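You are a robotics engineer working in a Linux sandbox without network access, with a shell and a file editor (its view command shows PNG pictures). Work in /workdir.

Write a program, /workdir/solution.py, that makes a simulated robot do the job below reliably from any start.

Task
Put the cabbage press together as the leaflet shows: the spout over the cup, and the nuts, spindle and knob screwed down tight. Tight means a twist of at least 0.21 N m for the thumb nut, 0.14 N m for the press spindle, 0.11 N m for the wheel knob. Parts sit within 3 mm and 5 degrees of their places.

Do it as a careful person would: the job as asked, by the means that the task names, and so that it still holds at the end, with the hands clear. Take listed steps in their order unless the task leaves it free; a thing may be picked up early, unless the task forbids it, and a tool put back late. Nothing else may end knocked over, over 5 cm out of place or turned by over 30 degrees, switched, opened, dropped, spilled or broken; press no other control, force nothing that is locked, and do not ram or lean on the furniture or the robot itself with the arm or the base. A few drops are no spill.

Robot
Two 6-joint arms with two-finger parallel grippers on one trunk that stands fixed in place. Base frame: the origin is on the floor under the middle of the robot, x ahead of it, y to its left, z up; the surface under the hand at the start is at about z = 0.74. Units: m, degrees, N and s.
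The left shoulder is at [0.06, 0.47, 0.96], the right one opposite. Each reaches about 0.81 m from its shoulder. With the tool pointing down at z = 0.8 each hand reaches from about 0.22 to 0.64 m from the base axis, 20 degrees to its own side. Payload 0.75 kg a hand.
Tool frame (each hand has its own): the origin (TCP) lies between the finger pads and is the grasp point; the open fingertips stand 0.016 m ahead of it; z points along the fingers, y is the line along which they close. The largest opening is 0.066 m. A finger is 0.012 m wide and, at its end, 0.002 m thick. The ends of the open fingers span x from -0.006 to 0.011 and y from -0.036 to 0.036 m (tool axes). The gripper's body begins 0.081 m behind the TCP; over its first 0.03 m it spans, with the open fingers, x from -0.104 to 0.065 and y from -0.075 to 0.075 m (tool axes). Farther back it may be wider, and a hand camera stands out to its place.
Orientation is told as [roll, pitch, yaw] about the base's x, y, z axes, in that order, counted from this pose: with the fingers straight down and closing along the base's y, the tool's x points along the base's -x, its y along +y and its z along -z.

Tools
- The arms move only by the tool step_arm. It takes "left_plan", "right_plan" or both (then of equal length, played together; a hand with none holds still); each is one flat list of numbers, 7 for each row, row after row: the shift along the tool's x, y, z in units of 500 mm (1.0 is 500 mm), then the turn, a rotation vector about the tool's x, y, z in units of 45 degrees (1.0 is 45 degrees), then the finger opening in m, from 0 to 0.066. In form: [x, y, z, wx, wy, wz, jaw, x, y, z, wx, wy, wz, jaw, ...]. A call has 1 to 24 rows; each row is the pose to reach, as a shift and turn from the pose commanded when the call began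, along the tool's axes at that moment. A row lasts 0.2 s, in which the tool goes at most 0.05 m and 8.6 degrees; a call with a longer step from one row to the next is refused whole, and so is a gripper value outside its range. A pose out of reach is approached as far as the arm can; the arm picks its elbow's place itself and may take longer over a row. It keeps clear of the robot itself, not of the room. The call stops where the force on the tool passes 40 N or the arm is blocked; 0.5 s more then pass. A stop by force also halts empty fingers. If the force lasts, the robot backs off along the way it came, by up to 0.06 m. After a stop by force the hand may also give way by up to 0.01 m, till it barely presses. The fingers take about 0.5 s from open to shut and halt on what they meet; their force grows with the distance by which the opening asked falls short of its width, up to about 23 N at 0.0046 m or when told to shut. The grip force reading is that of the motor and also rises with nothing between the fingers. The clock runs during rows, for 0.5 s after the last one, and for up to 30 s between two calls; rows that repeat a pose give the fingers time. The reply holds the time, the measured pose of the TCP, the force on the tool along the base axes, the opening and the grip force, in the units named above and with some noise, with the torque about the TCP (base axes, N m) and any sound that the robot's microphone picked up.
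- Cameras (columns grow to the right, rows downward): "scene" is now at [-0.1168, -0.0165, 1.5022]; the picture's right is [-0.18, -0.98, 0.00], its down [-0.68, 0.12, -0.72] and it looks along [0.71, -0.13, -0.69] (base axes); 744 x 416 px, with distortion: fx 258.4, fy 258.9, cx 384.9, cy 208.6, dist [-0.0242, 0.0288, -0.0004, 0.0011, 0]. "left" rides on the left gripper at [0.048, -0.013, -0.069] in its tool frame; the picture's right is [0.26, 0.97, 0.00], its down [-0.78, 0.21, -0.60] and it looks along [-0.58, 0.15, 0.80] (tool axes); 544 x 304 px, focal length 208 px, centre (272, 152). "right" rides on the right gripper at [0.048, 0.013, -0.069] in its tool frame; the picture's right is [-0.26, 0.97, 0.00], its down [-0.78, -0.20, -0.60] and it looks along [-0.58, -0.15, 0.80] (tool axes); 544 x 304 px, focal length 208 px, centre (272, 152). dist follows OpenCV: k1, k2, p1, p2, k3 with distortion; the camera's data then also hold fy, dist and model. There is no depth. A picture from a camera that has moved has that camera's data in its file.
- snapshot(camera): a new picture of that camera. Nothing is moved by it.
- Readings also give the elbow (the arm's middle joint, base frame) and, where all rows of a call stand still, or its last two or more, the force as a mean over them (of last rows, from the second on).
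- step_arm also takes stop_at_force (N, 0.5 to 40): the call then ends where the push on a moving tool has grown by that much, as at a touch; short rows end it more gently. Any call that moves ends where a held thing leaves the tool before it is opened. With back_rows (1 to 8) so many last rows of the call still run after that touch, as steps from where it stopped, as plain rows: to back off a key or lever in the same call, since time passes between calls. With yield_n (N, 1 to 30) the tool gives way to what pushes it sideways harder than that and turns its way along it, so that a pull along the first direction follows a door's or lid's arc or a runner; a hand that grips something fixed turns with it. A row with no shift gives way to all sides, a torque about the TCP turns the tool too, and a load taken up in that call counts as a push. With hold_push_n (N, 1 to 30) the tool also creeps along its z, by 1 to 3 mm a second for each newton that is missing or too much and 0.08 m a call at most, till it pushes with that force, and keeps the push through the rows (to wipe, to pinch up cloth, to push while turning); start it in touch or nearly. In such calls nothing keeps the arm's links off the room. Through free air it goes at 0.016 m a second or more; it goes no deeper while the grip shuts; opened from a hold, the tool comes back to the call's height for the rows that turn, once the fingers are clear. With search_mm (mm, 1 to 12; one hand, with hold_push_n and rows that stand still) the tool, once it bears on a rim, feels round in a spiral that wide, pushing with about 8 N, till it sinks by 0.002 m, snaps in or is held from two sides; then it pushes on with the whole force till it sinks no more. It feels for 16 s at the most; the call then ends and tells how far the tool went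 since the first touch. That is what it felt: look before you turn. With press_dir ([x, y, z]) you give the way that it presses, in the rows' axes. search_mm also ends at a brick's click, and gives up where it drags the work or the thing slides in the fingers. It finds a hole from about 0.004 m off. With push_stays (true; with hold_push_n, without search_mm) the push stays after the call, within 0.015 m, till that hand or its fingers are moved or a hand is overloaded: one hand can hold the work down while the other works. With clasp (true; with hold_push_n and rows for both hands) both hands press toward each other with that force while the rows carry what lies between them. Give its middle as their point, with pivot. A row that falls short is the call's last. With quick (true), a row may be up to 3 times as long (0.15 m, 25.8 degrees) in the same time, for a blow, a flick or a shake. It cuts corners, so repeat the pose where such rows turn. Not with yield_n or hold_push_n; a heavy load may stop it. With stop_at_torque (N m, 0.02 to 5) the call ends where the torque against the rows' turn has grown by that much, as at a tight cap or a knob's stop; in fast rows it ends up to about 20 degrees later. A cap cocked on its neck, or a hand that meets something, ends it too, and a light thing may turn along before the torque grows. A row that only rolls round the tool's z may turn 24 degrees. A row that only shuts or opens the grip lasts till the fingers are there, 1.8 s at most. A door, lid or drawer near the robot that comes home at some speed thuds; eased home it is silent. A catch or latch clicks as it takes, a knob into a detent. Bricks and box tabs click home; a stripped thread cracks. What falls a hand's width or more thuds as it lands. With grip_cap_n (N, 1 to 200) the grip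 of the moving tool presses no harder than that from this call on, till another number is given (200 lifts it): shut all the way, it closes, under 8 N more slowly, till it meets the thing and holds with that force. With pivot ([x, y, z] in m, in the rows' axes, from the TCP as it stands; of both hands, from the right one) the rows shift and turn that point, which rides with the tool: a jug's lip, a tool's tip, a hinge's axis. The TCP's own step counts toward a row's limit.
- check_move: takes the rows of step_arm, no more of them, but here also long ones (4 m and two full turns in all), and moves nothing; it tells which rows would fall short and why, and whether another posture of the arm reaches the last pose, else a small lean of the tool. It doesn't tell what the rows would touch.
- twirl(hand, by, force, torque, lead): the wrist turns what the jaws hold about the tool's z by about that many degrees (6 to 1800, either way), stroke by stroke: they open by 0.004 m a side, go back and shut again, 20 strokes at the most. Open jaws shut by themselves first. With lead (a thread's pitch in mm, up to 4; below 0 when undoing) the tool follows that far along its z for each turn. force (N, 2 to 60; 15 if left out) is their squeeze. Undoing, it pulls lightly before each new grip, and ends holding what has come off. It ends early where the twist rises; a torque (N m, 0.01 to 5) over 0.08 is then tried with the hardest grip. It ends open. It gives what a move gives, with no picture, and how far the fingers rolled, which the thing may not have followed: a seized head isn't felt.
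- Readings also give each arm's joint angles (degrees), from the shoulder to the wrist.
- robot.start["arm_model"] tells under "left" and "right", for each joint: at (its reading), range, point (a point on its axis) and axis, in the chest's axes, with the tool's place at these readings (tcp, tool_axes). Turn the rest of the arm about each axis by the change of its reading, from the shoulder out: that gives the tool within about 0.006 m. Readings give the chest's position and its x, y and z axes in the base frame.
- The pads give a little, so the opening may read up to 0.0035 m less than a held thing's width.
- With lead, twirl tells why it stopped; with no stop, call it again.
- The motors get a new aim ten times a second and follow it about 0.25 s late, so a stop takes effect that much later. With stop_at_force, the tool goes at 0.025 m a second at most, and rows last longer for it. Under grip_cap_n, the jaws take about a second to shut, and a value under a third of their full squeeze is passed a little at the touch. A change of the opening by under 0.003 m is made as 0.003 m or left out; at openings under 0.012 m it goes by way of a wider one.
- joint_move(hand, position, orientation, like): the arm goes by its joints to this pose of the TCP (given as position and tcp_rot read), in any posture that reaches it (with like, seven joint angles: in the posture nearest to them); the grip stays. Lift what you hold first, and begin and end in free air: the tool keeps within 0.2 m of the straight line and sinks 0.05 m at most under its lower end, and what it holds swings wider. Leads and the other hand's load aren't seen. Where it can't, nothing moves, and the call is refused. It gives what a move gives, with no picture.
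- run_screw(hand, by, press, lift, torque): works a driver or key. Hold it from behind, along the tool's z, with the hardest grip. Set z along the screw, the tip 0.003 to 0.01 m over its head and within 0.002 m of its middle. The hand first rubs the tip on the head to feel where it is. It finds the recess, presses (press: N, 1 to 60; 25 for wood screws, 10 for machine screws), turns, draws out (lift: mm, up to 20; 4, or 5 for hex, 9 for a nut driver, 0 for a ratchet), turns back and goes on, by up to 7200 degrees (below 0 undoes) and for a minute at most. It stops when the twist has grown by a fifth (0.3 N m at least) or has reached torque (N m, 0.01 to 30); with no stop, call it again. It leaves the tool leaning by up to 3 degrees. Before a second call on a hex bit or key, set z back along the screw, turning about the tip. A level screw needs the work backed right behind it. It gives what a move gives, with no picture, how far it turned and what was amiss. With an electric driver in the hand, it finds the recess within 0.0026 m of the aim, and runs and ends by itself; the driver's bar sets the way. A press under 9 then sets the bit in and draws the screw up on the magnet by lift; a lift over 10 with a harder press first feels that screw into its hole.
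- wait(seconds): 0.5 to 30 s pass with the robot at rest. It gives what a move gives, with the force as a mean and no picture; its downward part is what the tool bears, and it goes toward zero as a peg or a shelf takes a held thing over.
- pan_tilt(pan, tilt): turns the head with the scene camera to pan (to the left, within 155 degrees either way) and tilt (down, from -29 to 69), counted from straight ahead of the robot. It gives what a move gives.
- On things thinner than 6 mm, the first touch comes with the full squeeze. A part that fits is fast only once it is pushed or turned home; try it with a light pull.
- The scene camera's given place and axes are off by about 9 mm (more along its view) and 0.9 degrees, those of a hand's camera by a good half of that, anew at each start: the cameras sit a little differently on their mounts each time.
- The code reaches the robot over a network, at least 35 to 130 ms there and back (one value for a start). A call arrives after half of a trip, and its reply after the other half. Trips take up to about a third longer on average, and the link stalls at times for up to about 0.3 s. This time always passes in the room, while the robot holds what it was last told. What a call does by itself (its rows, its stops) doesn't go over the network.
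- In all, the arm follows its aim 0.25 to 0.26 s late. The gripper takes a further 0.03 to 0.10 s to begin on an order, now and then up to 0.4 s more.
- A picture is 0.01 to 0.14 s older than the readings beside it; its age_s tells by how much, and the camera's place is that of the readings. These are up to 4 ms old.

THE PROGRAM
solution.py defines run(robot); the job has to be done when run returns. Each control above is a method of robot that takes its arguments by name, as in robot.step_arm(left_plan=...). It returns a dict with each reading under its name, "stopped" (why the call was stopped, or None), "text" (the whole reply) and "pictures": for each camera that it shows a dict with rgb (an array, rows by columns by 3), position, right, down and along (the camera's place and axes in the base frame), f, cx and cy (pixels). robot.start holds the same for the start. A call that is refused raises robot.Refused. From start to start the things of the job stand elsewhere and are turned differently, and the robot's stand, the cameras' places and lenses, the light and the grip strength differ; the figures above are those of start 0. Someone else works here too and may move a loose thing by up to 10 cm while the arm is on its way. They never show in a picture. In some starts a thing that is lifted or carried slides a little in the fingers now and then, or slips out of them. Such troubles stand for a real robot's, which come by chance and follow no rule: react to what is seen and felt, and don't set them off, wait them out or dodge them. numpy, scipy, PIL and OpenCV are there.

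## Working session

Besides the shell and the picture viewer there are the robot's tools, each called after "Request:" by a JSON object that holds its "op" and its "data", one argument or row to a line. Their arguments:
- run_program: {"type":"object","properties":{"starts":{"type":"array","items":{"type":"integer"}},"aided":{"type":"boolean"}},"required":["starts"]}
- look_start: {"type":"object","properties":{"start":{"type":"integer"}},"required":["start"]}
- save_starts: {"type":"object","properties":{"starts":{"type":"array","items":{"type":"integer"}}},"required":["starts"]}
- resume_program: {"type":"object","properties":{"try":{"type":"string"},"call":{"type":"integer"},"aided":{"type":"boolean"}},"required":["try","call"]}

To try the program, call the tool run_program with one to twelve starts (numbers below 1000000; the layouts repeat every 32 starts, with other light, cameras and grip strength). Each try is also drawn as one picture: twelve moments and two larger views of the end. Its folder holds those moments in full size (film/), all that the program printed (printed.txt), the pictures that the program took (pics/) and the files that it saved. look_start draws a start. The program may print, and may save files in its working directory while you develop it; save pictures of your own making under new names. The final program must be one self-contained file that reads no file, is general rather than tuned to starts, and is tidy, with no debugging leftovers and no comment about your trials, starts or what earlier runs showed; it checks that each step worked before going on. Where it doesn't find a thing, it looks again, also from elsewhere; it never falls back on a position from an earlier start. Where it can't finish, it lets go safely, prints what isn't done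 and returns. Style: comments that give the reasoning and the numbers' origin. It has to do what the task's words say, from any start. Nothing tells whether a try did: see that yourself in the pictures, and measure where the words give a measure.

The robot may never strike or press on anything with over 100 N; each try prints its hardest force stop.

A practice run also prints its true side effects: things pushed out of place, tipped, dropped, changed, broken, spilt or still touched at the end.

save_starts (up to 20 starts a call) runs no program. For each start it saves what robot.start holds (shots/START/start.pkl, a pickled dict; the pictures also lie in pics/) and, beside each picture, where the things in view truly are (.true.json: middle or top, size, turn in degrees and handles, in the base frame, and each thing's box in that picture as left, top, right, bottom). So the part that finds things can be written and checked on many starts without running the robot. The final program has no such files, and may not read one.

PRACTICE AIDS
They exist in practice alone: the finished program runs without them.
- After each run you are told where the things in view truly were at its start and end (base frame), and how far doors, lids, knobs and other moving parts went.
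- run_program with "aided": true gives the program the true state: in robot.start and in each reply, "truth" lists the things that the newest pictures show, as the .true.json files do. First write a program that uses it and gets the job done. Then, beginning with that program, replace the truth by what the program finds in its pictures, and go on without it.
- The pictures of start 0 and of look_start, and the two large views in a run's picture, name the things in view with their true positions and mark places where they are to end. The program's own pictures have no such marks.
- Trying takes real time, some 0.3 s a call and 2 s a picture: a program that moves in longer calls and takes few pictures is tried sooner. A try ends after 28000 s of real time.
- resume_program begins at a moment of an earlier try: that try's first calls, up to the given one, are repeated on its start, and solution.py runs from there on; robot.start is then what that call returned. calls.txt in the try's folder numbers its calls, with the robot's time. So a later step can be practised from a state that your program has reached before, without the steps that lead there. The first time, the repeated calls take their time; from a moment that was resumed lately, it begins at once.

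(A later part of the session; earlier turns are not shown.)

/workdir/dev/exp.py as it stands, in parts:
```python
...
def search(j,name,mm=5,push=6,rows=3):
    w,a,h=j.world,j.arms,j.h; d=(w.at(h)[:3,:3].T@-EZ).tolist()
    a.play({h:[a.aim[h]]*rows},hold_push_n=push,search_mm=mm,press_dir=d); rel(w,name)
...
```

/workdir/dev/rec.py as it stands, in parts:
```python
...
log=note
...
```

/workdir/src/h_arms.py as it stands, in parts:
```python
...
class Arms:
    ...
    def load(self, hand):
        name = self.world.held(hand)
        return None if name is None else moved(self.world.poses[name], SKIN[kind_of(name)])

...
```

```bash
cd /workdir; cat src/n_job.py; ls runs/063_start233 runs/063_start233/film; grep -n "front\|TRUTH press base\|SLID\|^at \|TROUBLE" runs/063_start233/log.txt | cut -c1-200 | head -120
```

```text
from m_search import *

# ----------------------------------------------------------------------------
# The job.
# ----------------------------------------------------------------------------

WATCHED = ('sleeve', 'beam', 'spindle')  # the hand that holds these cannot see their guides well
TURNED = dict(dict.fromkeys(THREADS, Screwing), pan=Aiming)
PATIENCE, MOST_STEPS = 4, 70             # troubles in a row, and steps in all, before the job is given up


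class Job:
    def __init__(self, robot):
        self.robot, self.world = robot, World(robot.start)
        self.arms = Arms(robot, self.world)
        self.eyes = Eyes(self.arms)
        self.search, self.bench = Search(self.arms, self.eyes), None
        self.todo, self.loose = list(SEATS), None        # loose: a part that is on but has yet to be turned home
        self.troubles, self.shaken = 0, False

    def seated(self, name):
        """Whether a part sits on its seat within what the task allows, but for the turn that is still to come."""
        T, seat = inverse(self.world.at('base')) @ self.world.at(name), SEATS[name]
        off, length = T[:3, 3] / MM - seat.place, THREADS.get(kind_of(name), Thread(0, 0, 0)).length
        turned = min(abs(wrap(yaw_of(T) - yaw * DEG)) for yaw in seat.yaws) if seat.yaws else 0
        note('   SEATED?', name, off.round(1), round(lean_of(T) / DEG, 1), round(turned / DEG, 1))  #dev
        return size(off[:2]) < 2.7 and -3 - length < off[2] < 3 and lean_of(T) < 4.5 * DEG and turned < 20 * DEG

    def inspect(self, name, cameras=()):
        """Whether the part is seen to sit right: by the cameras as they stand, else from two more sides."""
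        seen = [name in self.eyes.look_at_press(camera, name) for camera in cameras]
        for hand in sorted(HANDS, key=lambda hand: range_to(hand, self.world.at(name)[:3, 3])):
            if any(seen) and self.seated(name):
                break
            if self.eyes.face(hand, middle_of(name, self.world.at(name)), 0.2, 35 * DEG):
                seen.append(name in self.eyes.look_at_press(hand, name))
        truth_of(kind_of(name))  #dev
        if not any(seen):
            self.world.drop(name)
        return any(seen) and self.seated(name)

    def accept(self, name):
        """The part is in: from now on it goes with the press."""
        world = self.world
        world.attach(name, 'base')
        seat = pose(carry(world.at('base'), np.multiply(SEATS[name].place, MM)), about(2, yaw_of(world.at(name))))
        ways = [0, 1, 3, 4] + [2] * (kind_of(name) not in THREADS)
        world.assume(name, 'base', seat, np.eye(6)[ways], np.array([0.7 * MM, 0.7 * MM, 0.5 * MM, 0.5 * DEG, 0.5 * DEG])[ways])
        self.todo.remove(name)
        self.loose, self.troubles = name if kind_of(name) in TURNED else None, 0

    def rise(self, name):
        """How far a part must go straight up to come free."""
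        T = inverse(self.world.at('base')) @ self.world.at(name)
        on_guide = size(T[:2, 3] / MM - SEATS[name].place[:2]) < 15
        return max(LIFT, on_guide * ((SEATS[name].place[2] + SEATS[name].entry) * MM + HOVER - T[2, 3]))

    def slide(self, goal, ways):
        before = self.world.at('base')
        try:
            Sliding(self.arms, self.eyes, goal, ways).run()
        finally:
            if size((self.world.at('base') - before)[:2, 3]) > 0.02:         # part of the way is progress, too
                self.troubles = 0

    def put(self, carrying):
        carrying.build_in(watched=kind_of(carrying.name) in WATCHED or self.troubles > 0)
        if not self.inspect(carrying.name, carrying.cameras):
            raise Trouble(f'the {carrying.name} does not sit right')
        self.accept(carrying.name)

    def act(self, action):
        what, name, how, spots = action
        note('ACTION', what, name, (how.hand, round(how.cost, 1), how.goal[:3, 3], 'tilt', round(np.degrees(np.arccos(-(how.goal @ how.grip)[2, 2])))) if what != 'slide' else how[0][:3, 3], 't', S['t'])  #dev
        if what == 'slide':
            return self.slide(*how)
        carrying = Carrying(self.arms, self.eyes, name, how.hand)
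        try:
            carrying.take(how, self.rise(name))
            if what == 'relay':
                self.bench.relays[name] += 1
                carrying.lay_down(spots)
            else:
                self.put(carrying)
        except Trouble:
            self.world.mishaps[how.hand].append(self.world.at(how.hand))
            raise

    def away(self):
        return size((self.world.at('base') - self.bench.home)[:2, 3]) > NEAR_HOME + 5 * MM

    def clear_hand(self, hand):
        """Lay down what the hand holds; else open it and draw it back."""
        world, arms, name = self.world, self.arms, self.world.held(hand)
        arms.relax(hand)
        if name:
            carrying, bases = Carrying(arms, self.eyes, name, hand), [world.at('base'), self.bench.home]
            if world.at(name)[2, 3] < TABLE + 0.22:
                carrying.check(arms.glide(hand, shifted(world.at(hand), self.rise(name) * EZ)), 'lifting')
            self.eyes.look(hand, name)
            # If it cannot be set down as it should rest, it goes down as it hangs.
            balls, T = arms.cloud(hand), world.at(name)
            hanging = pose((T[2, 3] - (balls[:, 2] - balls[:, 3]).min() + TABLE + PRESS + 1 * MM) * EZ, T[:3, :3])
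            stops = [self.bench.aside_stop(name, bases, rest) for rest in [*restings(name, T), hanging]]
            carrying.lay_down(next((stop for stop in stops if best_goal(stop, hand) is not None), stops[-1]))
        elif world.at(hand)[2, 3] < PARK[hand][2, 3] - 0.05:
            if arms.jaw[hand] == 0:
                arms.grip(hand, world.opening[hand] + AIR)
            arms.glide(hand, backed_off(world.at(hand), 0.06))

    def regroup(self):
        """After a trouble: free the hands and see how things lie."""
        for hand in sorted(HANDS, key=lambda hand: bool(self.world.held(hand))):
            self.clear_hand(hand)
        if self.bench:
            self.search.update()
        if self.loose and not self.inspect(self.loose):
            self.world.attach(self.loose, None)
            self.todo, self.loose = [self.loose] + self.todo, None
            self.search.update()
        for name in self.todo[:2] if self.bench else ():         # one that slipped over its guide may have gone home by itself
            if self.seated(name) and self.inspect(name):
                self.accept(name)
        self.shaken = False

    def survey(self):
        self.bench, self.troubles = Bench(self.world, self.search.survey()), 0

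    def build(self):
        if self.loose:
            TURNED[kind_of(self.loose)](self.arms, self.eyes, self.loose).run()
            self.world.attach(self.loose, 'base')
            self.loose, self.troubles = None, 0
            return
        action = self.bench.next_action(self.todo)
        if action is None:
            raise Trouble(f'no way was found to put the {self.todo[0]} in')
        self.act(action)

    def take_back(self):
        action = self.bench.way_home(self.todo)
        if action is None:
            raise Trouble('no way was found to slide the press back')
        self.act(action)

    def attempt(self, step):
        try:
            step()
        except (Trouble, self.robot.Refused) as trouble:
            print(f'Trouble: {trouble}.')
            note('TROUBLE', trouble); truth_of('')  #dev
            self.troubles, self.shaken = self.troubles + 1, True

    def persist(self, step, needed):
        """Repeat a step while it is needed."""
        for _ in range(MOST_STEPS):
            if self.troubles > PATIENCE or not (self.shaken or needed()):
                break
            checkpoint(self, f'{self.todo[:1]} {self.loose}')  #dev
            self.attempt(self.regroup if self.shaken else step)

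    def astray(self):
        """A last look from both sides: the parts of the press that should show there and do not."""
        missed = {name: 0 for name in ['base', *SEATS] if name not in self.todo}
        for hand in HANDS:
            if self.eyes.face(hand, self.world.at('base')[:3, 3] + 0.1 * EZ, 0.28, 50 * DEG):
                picture = self.eyes.picture(hand)
                for name in missed:
                    missed[name] += self.eyes.fit(hand, picture, name).fails()
        return [name for name in missed if missed[name] == 2]

    def finish(self):
        if self.bench and not self.shaken:
            for name in self.astray():
                print(f'Not done: the {name} is no longer seen in its place.')
        truth_of('')  #dev
        for hand in HANDS:
            self.arms.travel(hand, PARK[hand])

    def run(self):
        self.persist(self.survey, lambda: self.bench is None)
        if self.bench:
            self.persist(self.build, lambda: self.todo or self.loose)
            self.troubles = min(self.troubles, PATIENCE - 1)     # a half-built press is taken back as well
            self.persist(self.take_back, self.away)
        self.attempt(self.finish)
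        undone = [f'the {self.loose} is not turned home'] * bool(self.loose) + [f'the {name} is not in' for name in self.todo]
        if self.bench and self.away():
            undone.append('the press is not back in its place')
        print('Not done: ' + '; '.join(undone) + '.' if undone else 'All parts are in and screwed down.')
        note('END', undone, 't', S['t'])  #dev


def run(robot):
    Job(robot).run()
runs/063_start233:
calls.txt
ck1011.pkl
ck1026.pkl
ck1038.pkl
ck1053.pkl
ck1066.pkl
ck1082.pkl
ck1094.pkl
ck1110.pkl
ck1122.pkl
ck1137.pkl
ck1149.pkl
ck1164.pkl
ck1177.pkl
ck1192.pkl
ck1204.pkl
ck809.pkl
ck826.pkl
ck838.pkl
ck855.pkl
ck867.pkl
ck887.pkl
ck911.pkl
ck929.pkl
ck955.pkl
ck970.pkl
ck983.pkl
ck998.pkl
film
film.png
lag.pkl
log.txt
pics
printed.txt
solution.py
w

runs/063_start233/film:
00_0s.png
01_61s.png
02_146s.png
03_282s.png
04_435s.png
05_673s.png
06_1029s.png
07_1269s.png
08_1480s.png
09_1714s.png
10_1926s.png
11_2109s.png
46:   SLID 0 7 [[-0.0, 0.3], [-0.2, -0.4]] [[11.0, 0.0, 6.0], [8.0, 16.0, 6.0]]
48:   SLID 1 7 [[8.2, 9.0], [-4.3, 1.4]] [[11.0, 0.0, 6.0], [8.0, 16.0, 6.0]]
50:   SLID 2 7 [[16.4, 16.2], [-8.3, 5.8]] [[13.0, 0.0, 6.0], [7.0, 18.0, 6.0]]
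52:   SLID 3 7 [[27.1, 25.0], [-4.6, 13.8]] [[15.0, 2.0, 6.0], [5.0, 20.0, 6.0]]
57:TROUBLE sliding the press: stopped in row 6 (left hand): the arm was blocked; the commanded pose is now the measured one
70:        TRUTH press base [0.43, -0.161, 0.823] yaw -88.0 tilt 0 [0.74, 0.907] 
134:   SLID 0 5 [[-0.1, 0.5], [0.1, -0.6]] [[11.0, 2.0, 6.0], [7.0, 16.0, 6.0]]
136:   SLID 1 5 [[8.5, 8.3], [-2.8, 2.9]] [[11.0, 2.0, 6.0], [7.0, 16.0, 6.0]]
138:   SLID 2 5 [[14.6, 14.3], [-4.2, 6.0]] [[13.0, 2.0, 6.0], [7.0, 18.0, 6.0]]
140:   SLID 3 5 [[12.3, 14.3], [-3.8, 0.4]] [[15.0, 4.0, 6.0], [6.0, 20.0, 6.0]]
145:TROUBLE sliding the press: stopped in row 7 (left hand): the arm was blocked; the commanded pose is now the measured one
158:        TRUTH press base [0.475, -0.138, 0.823] yaw -79.0 tilt 0 [0.74, 0.907] 
222:   SLID 0 3 [[-0.1, 0.3], [-0.3, -0.7]] [[11.0, 3.0, 6.0], [7.0, 15.0, 6.0]]
224:   SLID 1 3 [[9.2, 9.1], [-1.3, -1.1]] [[11.0, 3.0, 6.0], [7.0, 15.0, 6.0]]
226:   SLID 2 3 [[12.5, 13.9], [-4.3, 2.7]] [[12.0, 3.0, 6.0], [7.0, 17.0, 6.0]]
228:   SLID 3 3 [[10.9, 13.6], [-5.2, 3.2]] [[14.0, 5.0, 6.0], [6.0, 19.0, 6.0]]
230:   SLID 4 3 [[2.6, 3.8], [-8.0, -6.0]] [[14.0, 5.0, 6.0], [6.0, 19.0, 6.0]]
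263:        TRUTH press base [0.564, -0.05, 0.823] yaw -88.0 tilt 0 [0.74, 0.907] 
306:   SLID 0 8 [[0.7, 0.4], [0.9, -0.1]] [[-7.0, 14.0, 6.0], [-10.0, 4.0, 6.0]]
308:   SLID 1 8 [[1.0, 3.5], [-1.1, 2.4]] [[-7.0, 14.0, 6.0], [-10.0, 4.0, 6.0]]
310:   SLID 2 8 [[1.6, 4.9], [-2.4, 3.3]] [[-7.0, 15.0, 6.0], [-11.0, 5.0, 6.0]]
312:   SLID 3 8 [[1.4, 3.9], [-1.8, 2.5]] [[-6.0, 17.0, 6.0], [-11.0, 5.0, 6.0]]
314:   SLID 4 8 [[1.2, 2.1], [-0.1, 0.4]] [[-6.0, 17.0, 6.0], [-12.0, 5.0, 6.0]]
316:   SLID 5 8 [[-1.1, 1.7], [2.2, -0.3]] [[-6.0, 19.0, 6.0], [-12.0, 5.0, 6.0]]
318:   SLID 6 8 [[-4.3, 0.4], [5.1, -2.0]] [[-6.0, 19.0, 6.0], [-11.0, 5.0, 6.0]]
320:   SLID 7 8 [[-3.9, -1.4], [10.2, -4.5]] [[-7.0, 18.0, 6.0], [-10.0, 6.0, 6.0]]
322:   SLID 8 8 [[-3.6, -0.7], [10.4, -3.6]] [[-8.0, 15.0, 6.0], [-8.0, 7.0, 6.0]]
324:   SLID 9 8 [[-3.4, -1.0], [10.7, -3.9]] [[-8.0, 15.0, 6.0], [-8.0, 7.0, 6.0]]
326:   SLID 10 8 [[-3.5, -1.1], [10.5, -4.0]] [[-8.0, 15.0, 6.0], [-8.0, 7.0, 6.0]]
359:        TRUTH press base [0.428, 0.091, 0.823] yaw -95.0 tilt 0 [0.74, 0.907] 
402:   SLID 0 4 [[-1.7, 0.1], [-0.6, -0.6]] [[12.0, 4.0, 6.0], [10.0, 8.0, 6.0]]
404:   SLID 1 4 [[-2.7, -0.1], [3.9, -2.3]] [[12.0, 4.0, 6.0], [10.0, 8.0, 6.0]]
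406:   SLID 2 4 [[-0.4, 2.0], [6.5, -5.0]] [[12.0, 5.0, 6.0], [11.0, 7.0, 6.0]]
408:   SLID 3 4 [[-0.7, 4.2], [5.5, -4.8]] [[12.0, 5.0, 6.0], [12.0, 7.0, 6.0]]
410:   SLID 4 4 [[-0.6, 5.1], [3.2, -4.8]] [[12.0, 6.0, 6.0], [13.0, 6.0, 6.0]]
443:        TRUTH press base [0.512, 0.134, 0.823] yaw -92.0 tilt 0 [0.74, 0.907] 
487:   SLID 0 9 [[0.7, -0.0], [0.5, 0.6]] [[-10.0, -7.0, 6.0], [-6.0, -13.0, 6.0]]
489:   SLID 1 9 [[-0.7, -2.2], [2.2, -1.6]] [[-10.0, -7.0, 6.0], [-6.0, -13.0, 6.0]]
491:   SLID 2 9 [[-2.1, -3.0], [2.6, -2.5]] [[-10.0, -6.0, 6.0], [-6.0, -14.0, 6.0]]
493:   SLID 3 9 [[-1.9, -2.7], [3.5, -2.3]] [[-11.0, -7.0, 6.0], [-5.0, -15.0, 6.0]]
495:   SLID 4 9 [[-0.6, -1.0], [2.9, -0.8]] [[-11.0, -7.0, 6.0], [-4.0, -15.0, 6.0]]
497:   SLID 5 9 [[3.1, 1.8], [1.7, -0.8]] [[-11.0, -6.0, 6.0], [-4.0, -16.0, 6.0]]
499:   SLID 6 9 [[6.3, 3.9], [1.3, -0.5]] [[-10.0, -6.0, 6.0], [-3.0, -16.0, 6.0]]
501:   SLID 7 9 [[7.7, 3.8], [1.1, -1.1]] [[-9.0, -7.0, 6.0], [-3.0, -15.0, 6.0]]
503:   SLID 8 9 [[9.0, 4.0], [1.1, -1.9]] [[-8.0, -7.0, 6.0], [-3.0, -15.0, 6.0]]
505:   SLID 9 9 [[14.4, 7.0], [0.1, 0.3]] [[-6.0, -8.0, 6.0], [-3.0, -14.0, 6.0]]
507:   SLID 10 9 [[14.7, 7.3], [0.1, 0.3]] [[-6.0, -8.0, 6.0], [-3.0, -14.0, 6.0]]
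509:   SLID 11 9 [[14.1, 7.4], [-1.0, 0.0]] [[-6.0, -8.0, 6.0], [-3.0, -14.0, 6.0]]
546:        TRUTH press base [0.374, -0.033, 0.822] yaw -85.0 tilt 1 [0.737, 0.907] 
592:   SLID 0 8 [[-0.1, 0.3], [-0.1, -0.4]] [[11.0, 5.0, 6.0], [7.0, 13.0, 6.0]]
594:   SLID 1 8 [[6.4, 8.6], [3.2, 5.4]] [[11.0, 5.0, 6.0], [7.0, 13.0, 6.0]]
596:   SLID 2 8 [[24.2, 25.5], [18.7, 22.5]] [[12.0, 6.0, 6.0], [8.0, 14.0, 6.0]]
601:TROUBLE sliding the press: stopped in row 2 (right hand): the force on the tool passed its limit at 40 N (the readings are from after the stop); the commanded pose is now the measured one
614:        TRUTH press base [0.374, -0.033, 0.822] yaw -85.0 tilt 1 [0.737, 0.907] 
682:   SLID 0 8 [[0.0, 0.4], [-0.1, -0.3]] [[11.0, 5.0, 6.0], [7.0, 13.0, 6.0]]
684:   SLID 1 8 [[16.3, 16.0], [13.8, 13.1]] [[11.0, 5.0, 6.0], [7.0, 13.0, 6.0]]
689:TROUBLE sliding the press: stopped in row 4 (right hand): the force on the tool passed its limit at 40 N (the readings are from after the stop); the commanded pose is now the measured one
702:        TRUTH press base [0.385, -0.025, 0.822] yaw -84.0 tilt 1 [0.738, 0.907] 
770:   SLID 0 8 [[-0.1, 0.3], [-0.2, -0.5]] [[11.0, 5.0, 6.0], [7.0, 13.0, 6.0]]
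772:   SLID 1 8 [[16.1, 15.8], [13.5, 12.3]] [[11.0, 5.0, 6.0], [7.0, 13.0, 6.0]]
777:TROUBLE sliding the press: stopped in row 4 (right hand): the force on the tool passed its limit at 45 N (the readings are from after the stop); the commanded pose is now the measured one
790:        TRUTH press base [0.385, -0.025, 0.822] yaw -84.0 tilt 1 [0.738, 0.907] 
855:   SLID 0 8 [[-0.1, 0.4], [-0.2, -0.4]] [[11.0, 5.0, 6.0], [7.0, 13.0, 6.0]]
857:   SLID 1 8 [[16.3, 16.1], [13.6, 12.5]] [[11.0, 5.0, 6.0], [7.0, 13.0, 6.0]]
862:TROUBLE sliding the press: stopped in row 4 (right hand): the force on the tool passed its limit at 44 N (the readings are from after the stop); the commanded pose is now the measured one
875:        TRUTH press base [0.385, -0.025, 0.822] yaw -84.0 tilt 1 [0.738, 0.907] 
945:   SLID 0 8 [[-0.2, 0.3], [-0.3, -0.3]] [[11.0, 5.0, 6.0], [7.0, 13.0, 6.0]]
947:   SLID 1 8 [[15.5, 15.3], [13.6, 11.3]] [[11.0, 5.0, 6.0], [7.0, 13.0, 6.0]]
952:TROUBLE sliding the press: stopped in row 4 (right hand): the force on the tool passed its limit at 46 N (the readings are from after the stop); the commanded pose is now the measured one
965:        TRUTH press base [0.385, -0.025, 0.822] yaw -84.0 tilt 1 [0.738, 0.907] 
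969:        TRUTH press base [0.385, -0.025, 0.822] yaw -84.0 tilt 1 [0.738, 0.907] 
1031:   SLID 0 4 [[0.3, 0.4], [-0.1, 0.5]] [[3.0, -14.0, 6.0], [8.0, -8.0, 6.0]]
1033:   SLID 1 4 [[2.8, 2.2], [8.1, -8.7]] [[3.0, -14.0, 6.0], [8.0, -8.0, 6.0]]
1035:   SLID 2 4 [[8.6, -13.9], [17.0, -25.7]] [[4.0, -15.0, 6.0], [9.0, -9.0, 6.0]]
1040:TROUBLE sliding the press: stopped in row 5 (left hand): the force on the tool passed its limit at 42 N (the readings are from after the stop); the commanded pose is now the measured one
1053:        TRUTH press base [0.386, -0.024, 0.822] yaw -84.0 tilt 1 [0.738, 0.907] 
1118:   SLID 0 4 [[0.3, 0.4], [-0.1, 0.6]] [[3.0, -14.0, 6.0], [8.0, -8.0, 6.0]]
1120:   SLID 1 4 [[8.8, -3.7], [8.4, -15.2]] [[3.0, -14.0, 6.0], [8.0, -8.0, 6.0]]
1125:TROUBLE sliding the press: stopped in row 4 (left hand): the force on the tool passed its limit at 40 N (the readings are from after the stop); the commanded pose is now the measured one
1138:        TRUTH press base [0.395, -0.039, 0.822] yaw -90.0 tilt 1 [0.738, 0.907] 
1203:   SLID 0 4 [[0.6, 0.8], [-0.1, 0.4]] [[3.0, -14.0, 6.0], [8.0, -8.0, 6.0]]
1205:   SLID 1 4 [[8.6, -3.1], [8.6, -15.2]] [[3.0, -14.0, 6.0], [8.0, -8.0, 6.0]]
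1210:TROUBLE sliding the press: stopped in row 4 (left hand): the force on the tool passed its limit at 40 N (the readings are from after the stop); the commanded pose is now the measured one
1223:        TRUTH press base [0.395, -0.041, 0.822] yaw -90.0 tilt 1 [0.738, 0.907] 
1289:   SLID 0 3 [[-0.3, 0.5], [-0.1, 0.4]] [[4.0, -14.0, 6.0], [8.0, -8.0, 6.0]]
1291:   SLID 1 3 [[11.3, -9.1], [11.5, -20.0]] [[4.0, -13.0, 6.0], [8.0, -9.0, 6.0]]
1296:TROUBLE sliding the press: stopped in row 5 (left hand): the force on the tool passed its limit at 45 N (the readings are from after the stop); the commanded pose is now the measured one
1309:        TRUTH press base [0.395, -0.043, 0.822] yaw -90.0 tilt 1 [0.738, 0.907] 
1374:   SLID 0 3 [[0.2, 0.2], [-0.1, 0.4]] [[4.0, -14.0, 6.0], [8.0, -8.0, 6.0]]
1376:   SLID 1 3 [[11.8, -6.5], [11.5, -19.6]] [[4.0, -14.0, 6.0], [8.0, -8.0, 6.0]]
1381:TROUBLE sliding the press: stopped in row 5 (left hand): the force on the tool passed its limit at 42 N (the readings are from after the stop); the commanded pose is now the measured one
1394:        TRUTH press base [0.395, -0.045, 0.822] yaw -90.0 tilt 1 [0.738, 0.907] 
1398:        TRUTH press base [0.395, -0.045, 0.822] yaw -90.0 tilt 1 [0.738, 0.907] 
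```

```bash
cd /workdir/dev; export OMP_NUM_THREADS=1 OPENBLAS_NUM_THREADS=1; cat rec.py | head -120; cat ../src/d_shapes.py | sed -n 1,60p
```

```text
import sys; sys.path[:0]=['/workdir/dev','/workdir/src']
import pickle,copy,time,os,numpy as np
np.set_printoptions(precision=3,suppress=True,linewidth=200)
_f=None; S=dict(n=0,t=0.,stdout=not os.getcwd().startswith('/workdir/runs'),quiet=False,truth=None)
def note(*a):
    global _f
    if S['quiet']: return
    if S['stdout']: return print(*a)
    if _f is None: _f=open('log.txt','a')
    print(*a,file=_f,flush=True)
log=note
def note_call(arms,control,args):
    r=arms.reading; S['n']+=1; S['t']=r.get('time_s',0); hs=[h for h in('left','right') if h+'_plan' in args or args.get('hand')==h]
    o={k:(np.round(v,3).tolist() if isinstance(v,(list,float)) else v) for k,v in args.items() if not k.endswith('_plan') and k!='hand'}
    s=' '.join(f"{h[0].upper()} n={len(args.get(h+'_plan',[]))//7} p={(arms.world.at(h)[:3,3]*1000).round(1)} F={r[h+'_ft_force']} w={r[h+'_gripper_width']*1000:.1f}/{r[h+'_gripper_force']}" for h in hs)
    if not S['stdout']:
        if control=='step_arm': S['pending']=(S['n'],hs,dict(arms.world.joints),{h:arms.world.held(h) for h in hs},bool(r['stopped']) or len(o)>0,{h:r[h+'_ft_force'] for h in hs})
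    extra=[l for l in r['text'].split('\n') if l.strip() and not l.startswith(('time_s','left_','right_','chest','head','left joints','right joints','stops so far'))]
    note(f"      #{S['n']} t={S['t']} {control if control!='step_arm' else ''} {s} {o or ''} {'STOP '+r['stopped'] if r['stopped'] else ''} {' | '.join(extra)}")
def note_aim(arms):
    if not S['stdout']: pickle.dump((*S['pending'],dict(arms.aim)),open('lag.pkl','ab'))
def note_picture(world,camera,reply):
    S['n']+=1; S['truth']=reply.get('truth'); shot=reply['pictures'][camera]
    if not S['stdout']:
        import cv2
        w=copy.copy(world); w.cov=w.cov.astype(np.float32); os.makedirs('w',exist_ok=True)
        pickle.dump((w,camera,{k:v for k,v in shot.items() if k!='rgb'},S['truth']),open(f"w/{S['n']}.pkl",'wb'))
        cv2.imwrite(f"w/{S['n']}.png",shot['rgb'][...,::-1])
    note(f"      #{S['n']} picture {camera}")
def note_fit(fit,found):
    if found is None or not fit.count: return note(f"        fit {fit.name}: out of sight")
    s=fit.step/([1e-3]*3+[np.pi/180]*3)
    note(f"        fit {fit.name}: {'ok ' if found else 'NO '} q={fit.quality:.2f} n={fit.count} sur={fit.surprise:.0f} step={s.round(1)}")
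def checkpoint(job,label):
    note(f"==== {label} after call {S['n']} t={S['t']} cpu={time.process_time():.0f}")
    if not S['stdout']:
        r=job.arms.robot; job.arms.robot=job.robot=None; pickle.dump((job,S['n']),open(f"ck{S['n']}.pkl",'wb')); job.arms.robot=job.robot=r
def resume(robot,run,n):
    job,S['n']=pickle.load(open(f'/workdir/runs/{run}/ck{n}.pkl','rb')); job.arms.robot=job.robot=robot
    if not hasattr(job.arms,'roughness'): job.arms.bias={h:np.zeros(6) for h in('left','right')}; job.arms.roughness={h:np.ones(6) for h in('left','right')}
    w=job.world; w.__dict__.setdefault('rivals',{n:[] for n in w.poses}); w.__dict__.setdefault('mishaps',dict(left=[],right=[]))
    for k,v in type(job.search)(job.arms,job.eyes).__dict__.items(): job.search.__dict__.setdefault(k,v if k!='tumbled' else True)
    note('resumed',run,n,'time',robot.start.get('time_s')); return job
def truth_of(*words):
    for t in S['truth'] or []:
        if any(w in t['name'] for w in words): note('        TRUTH',t['name'],t['centre'],'yaw',t['yaw'],'tilt',t['tilt'],t['foot_top_z'],{k:v for k,v in t.items() if k not in('name','centre','yaw','tilt','foot_top_z','size','box')} or '')
def note_survey(world,front):
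    if S['stdout']: return
    pickle.dump(({n:world.at(n) for n in world.parts()},front),open('layout.pkl','wb')); note('SURVEYED t',S['t'],'front',round(front,3),'cpu',round(time.process_time()))
from b_chain import *
from c_pictures import *

# ----------------------------------------------------------------------------
# Shapes, in mm, as measured in close-up pictures. A part's origin is the middle of its
# foot, with z up as it sits in the press.
# ----------------------------------------------------------------------------

ROD_Y, RING_X = 85, -78                  # from the pedestal's axis, with x away from the robot
ALONG_X = about(1, np.pi / 2)
SHAPES = dict(
    base=[Block('green', (-111.5, 59.3), (-104.4, 104.4), (3, 12.4)),
          Round('green', 45.3, 12.4, 45.6, top=40),
          Round('steel', 27.3, 12.4, 17.9, 'ti', bore=24.1, at=(RING_X, 0)),
          *[Round('steel', 3.6, 12.4, 152, 's', at=(0, y)) for y in (-ROD_Y, ROD_Y)],
          *[Round('steel', 3.3, 152, 167, 'ts', at=(0, y)) for y in (-ROD_Y, ROD_Y)]],
    cup=[Round('white', 22.5, 0.5, 26, 'tisu', bore=20.1, top=23.7), Round('white', 20.1, 0, 3, '')],
    pan=[Round('steel', 60, 3, 30, 'tis', bore=57.4), Round('steel', 57.4, 0, 8, ''),
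         Round('steel', 42.4, 8, 13.3, 't'), Round('steel', 5.1, 60, 80, 'tis', bore=3.4, at=(0, 0, 12.7), axes=ALONG_X)],
    basket=[Round('wood', 48.3, 1, 62, 'tijs', bore=43.6)],
    plunger=[Round('wood', 42.1, 1, 8.7), Round('steel', 10.3, 8.7, 65, 'ts')],
    sleeve=[Round('steel', 9.9, 0, 121, 'tbis', bore=4.6)],
    beam=[Block('green', (-103, 103), (-15.9, 15.9), (0.5, 16)),
          *[Round('hole', r, 15.9, 16.05, 't', at=(x, 0)) for x, r in ((-ROD_Y, 3.9), (0, 6.3), (ROD_Y, 3.9))]],
    nut=[Round('brass', 14.6, 4.9, 15, 'tbsi', bore=4.5), Round('brass', 9, 0, 4.9, 'ujs', bore=4.5)],
    spindle=[Round('steel', 6.6, 0.5, 40, 'bs'), Round('brass', 13.6, 40, 55), Round('steel', 3.4, 55, 81.5, 'ts')],
    wheel=[Round('red', 45.8, 2.6, 10.1, 'tbijs', bore=37.8), Round('red', 11.9, 0, 14, 'ti', bore=4.2),
           *[Round('red', 3.2, 12, 38, 's', at=(0, 0, 6.5), axes=about(2, a * DEG) @ ALONG_X) for a in (0, 120, 240)]],
    knob=[Round('black', 12.6, 0.5, 17.9), Round('black', 12.6, 17.9, 23, 'ts', top=7.9)],
    board=[Block('wood', (-84.7, 84.7), (-29.6, 29.6), (0, 11.3)), Round('wood', 14, 11.3, 36, 'ti', bore=7.1, at=(55, 0))],
    leaflet=[Block('paper', (0, 1), (-210, 210), (0, 305), axes=about(1, 30 * DEG))])


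COLLAR = (SHAPES['spindle'][1].z0 + SHAPES['spindle'][1].z1) / 2         # the height of the spindle's brass part
MOUTH = carry(SHAPES['pan'][3].frame, SHAPES['pan'][3].z1 * EZ)          # the middle of the spout's end, in m
DETAIL = dict(board=1, pan=3, wheel=2, beam=1)       # from this solid on, a shape tells what its outline cannot: socket, spout, spokes, holes
BY_WALL = ('pan', 'basket', 'wheel')       # too wide for the fingers, so held by the wall or rim
ON_SIDE = dict(spindle=83, sleeve=90, nut=90, knob=90, cup=87)           # the lean in degrees at which these can lie
SQUAT = dict(nut=(0, 180), knob=(0,), cup=(0, 180))                      # and those at which these can stand, as far as pictures tell


def kind_of(name):
    return name.split()[0]


def finger(side):
    """One finger of the shut gripper: its tapered end, whose edges show well, and its root."""
    def level(x0, x1, inner, outer, z):
        return (x0, x1, *sorted((side * inner, side * outer)), z)
    return [Wedge('finger', level(-15.4, 16.6, 3.8, 19.9, -25), level(-1.35, 8.95, 0, 0.1, 15.5)),
            Wedge('finger', level(-27, 35, 6, 25, -58), level(-16, 19, 3.8, 21, -25), edges=False),
            Wedge('finger', level(-22, 28, 6, 26, -81), level(-27, 35, 6, 25, -58), edges=False)]


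FINGERS = {side: finger(side) for side in (1, -1)}
RAIL = Block('black', (-25, 25), (-75, 75), (-102, -81), '')
MOTOR = Block('black', (-28, 28), (-32, 32), (-165, -102), '')
CAMERA = Block('black', (25, 65), (-28, 28), (-98, -66), '')
BRACKET = Block('black', (-104, -25), (-24, 24), (-150, -81), '')
WRIST, LOWER_ARM, UPPER = Round('black', 38, -30, 60, ''), Round('black', 38, -300, 0, ''), Round('black', 45, 0, 300, '')
```

View /workdir/runs/063_start233/film/11_2109s.png

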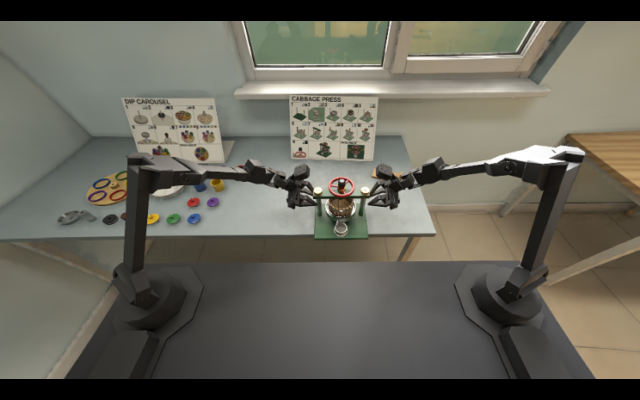

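```bash
cd /workdir/dev; export OMP_NUM_THREADS=1 OPENBLAS_NUM_THREADS=1; python3 - <<'E'
import sys; sys.path[:0]=['/workdir/dev','/workdir/src']
from rec import *
from n_job import *
import glob
job,n=pickle.load(open('/workdir/runs/062_start233/ck809.pkl','rb'))
print(job.bench.low, job.bench.high, job.bench.home[:3,3])
for f in sorted(glob.glob('/workdir/runs/062_*/log.txt')):
    import re
    t=open(f).read()
    m=re.search(r'SURVEYED.*front ([\d.]+)',t)
    xs=[float(x) for x in re.findall(r'TRUTH press base \[([\d.]+)',t)]
    print(f, m and m.group(1), min(xs)+0.026 if xs else None, set(re.findall(r'TRUTH press base .*tilt (\d+)',t)))
E
grep -n "front" ../src/m_search.py
```

```text
[ 0.339 -0.433] [0.709 0.364] [ 0.595 -0.042  0.74 ]
/workdir/runs/062_start228/log.txt 0.238 0.48600000000000004 {'0'}
/workdir/runs/062_start229/log.txt 0.341 0.456 {'0'}
/workdir/runs/062_start230/log.txt 0.334 0.456 {'0'}
/workdir/runs/062_start231/log.txt 0.225 0.436 {'0'}
/workdir/runs/062_start232/log.txt 0.283 0.535 {'0'}
/workdir/runs/062_start233/log.txt 0.339 0.456 {'0'}
/workdir/runs/062_start234/log.txt 0.285 0.401 {'0'}
/workdir/runs/062_start235/log.txt 0.287 0.401 {'0'}
/workdir/runs/062_start236/log.txt 0.284 0.405 {'0'}
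/workdir/runs/062_start237/log.txt 0.231 0.35600000000000004 {'0'}
/workdir/runs/062_start238/log.txt 0.213 0.401 {'0'}
/workdir/runs/062_start239/log.txt 0.235 0.48000000000000004 {'0'}
355:    def front_edge(self, overview):
383:        front = self.front_edge(overview)
384:        self.area = (front, y - 0.44), (min(x + 0.28, 0.78), y + 0.47)
389:        note_survey(world, front)  #dev
390:        return front
```

```bash
cd /workdir; grep -n "TRUTH juice pan\|TRUTH press base\|TRUTH juice cup" runs/063_start233/log.txt | cut -c1-110 | head -30; grep -n "TRUTH juice pan\|TRUTH press base\|SLID\|ACTION slide" runs/062_start233/log.txt | cut -c1-120 | tail -32; cat dev/load.py
```

```text
58:        TRUTH juice cup [0.378, -0.162, 0.767] yaw -103.0 tilt 0 [0.754, 0.78] 
59:        TRUTH juice pan [0.447, -0.16, 0.795] yaw -86.0 tilt 0 [0.78, 0.81] 
70:        TRUTH press base [0.43, -0.161, 0.823] yaw -88.0 tilt 0 [0.74, 0.907] 
146:        TRUTH juice cup [0.423, -0.149, 0.767] yaw -94.0 tilt 0 [0.754, 0.78] 
147:        TRUTH juice pan [0.491, -0.135, 0.795] yaw -78.0 tilt 0 [0.78, 0.81] 
158:        TRUTH press base [0.475, -0.138, 0.823] yaw -79.0 tilt 0 [0.74, 0.907] 
263:        TRUTH press base [0.564, -0.05, 0.823] yaw -88.0 tilt 0 [0.74, 0.907] 
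359:        TRUTH press base [0.428, 0.091, 0.823] yaw -95.0 tilt 0 [0.74, 0.907] 
443:        TRUTH press base [0.512, 0.134, 0.823] yaw -92.0 tilt 0 [0.74, 0.907] 
546:        TRUTH press base [0.374, -0.033, 0.822] yaw -85.0 tilt 1 [0.737, 0.907] 
602:        TRUTH juice cup [0.322, -0.038, 0.765] yaw -101.0 tilt 1 [0.751, 0.778] 
603:        TRUTH juice pan [0.391, -0.03, 0.794] yaw -94.0 tilt 1 [0.778, 0.811] 
614:        TRUTH press base [0.374, -0.033, 0.822] yaw -85.0 tilt 1 [0.737, 0.907] 
690:        TRUTH juice cup [0.333, -0.03, 0.765] yaw -100.0 tilt 1 [0.752, 0.779] 
691:        TRUTH juice pan [0.402, -0.022, 0.794] yaw -94.0 tilt 1 [0.778, 0.811] 
702:        TRUTH press base [0.385, -0.025, 0.822] yaw -84.0 tilt 1 [0.738, 0.907] 
778:        TRUTH juice cup [0.333, -0.03, 0.765] yaw -100.0 tilt 1 [0.752, 0.779] 
779:        TRUTH juice pan [0.402, -0.022, 0.794] yaw -94.0 tilt 1 [0.778, 0.811] 
790:        TRUTH press base [0.385, -0.025, 0.822] yaw -84.0 tilt 1 [0.738, 0.907] 
863:        TRUTH juice cup [0.334, -0.03, 0.765] yaw -100.0 tilt 1 [0.752, 0.779] 
864:        TRUTH juice pan [0.402, -0.021, 0.794] yaw -94.0 tilt 1 [0.778, 0.811] 
875:        TRUTH press base [0.385, -0.025, 0.822] yaw -84.0 tilt 1 [0.738, 0.907] 
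953:        TRUTH juice cup [0.334, -0.03, 0.765] yaw -100.0 tilt 1 [0.752, 0.779] 
954:        TRUTH juice pan [0.402, -0.021, 0.794] yaw -94.0 tilt 1 [0.778, 0.811] 
965:        TRUTH press base [0.385, -0.025, 0.822] yaw -84.0 tilt 1 [0.738, 0.907] 
969:        TRUTH press base [0.385, -0.025, 0.822] yaw -84.0 tilt 1 [0.738, 0.907] 
1041:        TRUTH juice cup [0.334, -0.028, 0.765] yaw -100.0 tilt 1 [0.752, 0.779] 
1042:        TRUTH juice pan [0.402, -0.02, 0.794] yaw -94.0 tilt 1 [0.778, 0.811] 
1053:        TRUTH press base [0.386, -0.024, 0.822] yaw -84.0 tilt 1 [0.738, 0.907] 
1126:        TRUTH juice cup [0.342, -0.039, 0.765] yaw -106.0 tilt 1 [0.752, 0.779] 
2741:ACTION slide base [ 0.588 -0.049  0.74 ] t 1471.9
2784:   SLID 1 6 [[12.3, 12.0], [-1.3, 4.0]]
2786:   SLID 2 6 [[27.0, 23.5], [7.5, 15.5]]
2793:        TRUTH juice pan [0.477, -0.144, 0.795] yaw -77.0 tilt 0 [0.78, 0.81] 
2804:        TRUTH press base [0.461, -0.147, 0.823] yaw -79.0 tilt 0 [0.74, 0.907] 
2825:ACTION slide base [ 0.588 -0.049  0.74 ] t 1521.7
2868:   SLID 1 5 [[12.9, 12.1], [-2.5, 6.0]]
2870:   SLID 2 5 [[28.4, 25.4], [4.3, 18.5]]
2877:        TRUTH juice pan [0.493, -0.134, 0.795] yaw -75.0 tilt 0 [0.78, 0.81] 
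2888:        TRUTH press base [0.477, -0.138, 0.823] yaw -76.0 tilt 0 [0.74, 0.907] 
2909:ACTION slide base [ 0.589 -0.049  0.74 ] t 1571.6
2952:   SLID 1 4 [[14.2, 13.1], [-3.1, 5.1]]
2954:   SLID 2 4 [[33.5, 28.8], [4.4, 19.4]]
2961:        TRUTH juice pan [0.511, -0.123, 0.795] yaw -72.0 tilt 0 [0.78, 0.81] 
2972:        TRUTH press base [0.495, -0.127, 0.823] yaw -74.0 tilt 0 [0.74, 0.907] 
2993:ACTION slide base [ 0.589 -0.05   0.74 ] t 1620.9
3036:   SLID 1 4 [[14.9, 12.8], [-2.2, 5.9]]
3038:   SLID 2 4 [[30.2, 25.6], [0.3, 16.8]]
3045:        TRUTH juice pan [0.526, -0.112, 0.795] yaw -70.0 tilt 0 [0.78, 0.81] 
3056:        TRUTH press base [0.51, -0.116, 0.823] yaw -72.0 tilt 0 [0.74, 0.907] 
3077:ACTION slide base [ 0.589 -0.05   0.74 ] t 1671.2
3122:   SLID 1 3 [[15.6, 14.1], [-4.5, 5.7]]
3124:   SLID 2 3 [[37.8, 33.7], [-2.3, 21.1]]
3126:   SLID 3 3 [[60.0, 52.9], [-2.3, 35.0]]
3133:        TRUTH juice pan [0.537, -0.103, 0.795] yaw -69.0 tilt 0 [0.78, 0.81] 
3144:        TRUTH press base [0.522, -0.108, 0.823] yaw -71.0 tilt 0 [0.74, 0.907] 
3166:ACTION slide base [ 0.59 -0.05  0.74] t 1724.4
3208:   SLID 1 3 [[17.7, 15.2], [-4.3, 7.9]]
3215:        TRUTH juice pan [0.55, -0.095, 0.795] yaw -67.0 tilt 0 [0.78, 0.81] 
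3226:        TRUTH press base [0.534, -0.101, 0.823] yaw -68.0 tilt 0 [0.74, 0.907] 
3231:        TRUTH juice pan [0.55, -0.095, 0.795] yaw -67.0 tilt 0 [0.78, 0.81] 
3242:        TRUTH press base [0.534, -0.101, 0.823] yaw -68.0 tilt 0 [0.74, 0.907] 
import sys,glob,re; sys.path[:0]=['/workdir/dev','/workdir/src']
from h_arms import *
def hauling(place,way,drag,sq=True):
    total=2*drag*unit(way); couple=0.1*total[1]*EX
    s=np.outer(np.arange(-12,12.1,1) if sq else [0],EY)
    f=total/2+np.stack([couple+s,-couple-s],1)
    lev=np.array([(place+[0,y,0]-SHOULDER[h])*[1,1,0] for h,y in zip(HANDS,(.085,-.085))])
    w=np.cross(lev,f)[...,2]/9; a=(f*lev/np.linalg.norm(lev,axis=1,keepdims=True)).sum(-1)/20
    load=((w**6+a**6).sum(1))**(1/6); k=load.argmin()
    return f[k],load[k],w[k]*9,a[k]*20
rows=[]
for d in sorted(glob.glob('/workdir/runs/05[89]_start*')+glob.glob('/workdir/runs/06*_start*')):
    try: L=open(d+'/log.txt').read().split('\n')
    except: continue
    todo='cup'; prev=None
    for k,l in enumerate(L):
        if l.startswith('==== '): m=re.match(r"==== \[(.*?)\]",l); todo=m.group(1).strip("'")
        if l.startswith('ACTION slide'):
            goal=np.array([float(x) for x in re.search(r'\[(.*?)\]',l).group(1).split()])
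            j=k+1; start=None; out='ok'; n=0; last=''
            while j<len(L) and not L[j].startswith('===='):
                ps=re.findall(r'p=\[(.*?)\]',L[j])
                if len(ps)==2 and start is None: start=np.mean([[float(x) for x in p.split()] for p in ps],0)/1000
                if 'SLID' in L[j]: n+=1; last=L[j].strip()
                if L[j].startswith('TROUBLE'): out=re.sub(r'.*\((\w+) hand\): ','\\1 ',L[j])[:32]
                j+=1
            if start is None: continue
            start[2]=.74
            names=list(SEATS); built=names[:names.index(todo)] if todo in names else names
            built=[kind_of(x) for x in built]; lift=5*(built.count('nut')==2)
            drag=12.5+3.6*sum(WEIGHT.get(x,0) for x in built)-.8*lift
            r=[hauling(p,goal-start,drag) for p in (start,goal)]; r0=[hauling(p,goal-start,drag,False) for p in (start,goal)]
            alt=[]
            for c in (start+(goal-start)*EX,start+(goal-start)*EY):
                alt.append(max(hauling(p,b-a+1e-9,drag)[1] for a,b in ((start,c),(c,goal)) for p in (a,b)))
            rows.append((max(x[1] for x in r0),f"{d[-12:]} {start[:2].round(2)} {(goal-start)[:2].round(2)} n={len(built)} drag {drag:.1f} equal {max(x[1] for x in r0):.2f} best {max(x[1] for x in r):.2f} xfirst {alt[0]:.2f} yfirst {alt[1]:.2f} {out} | {last[5:]}"))
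for _,s in sorted(rows): print(s)
```

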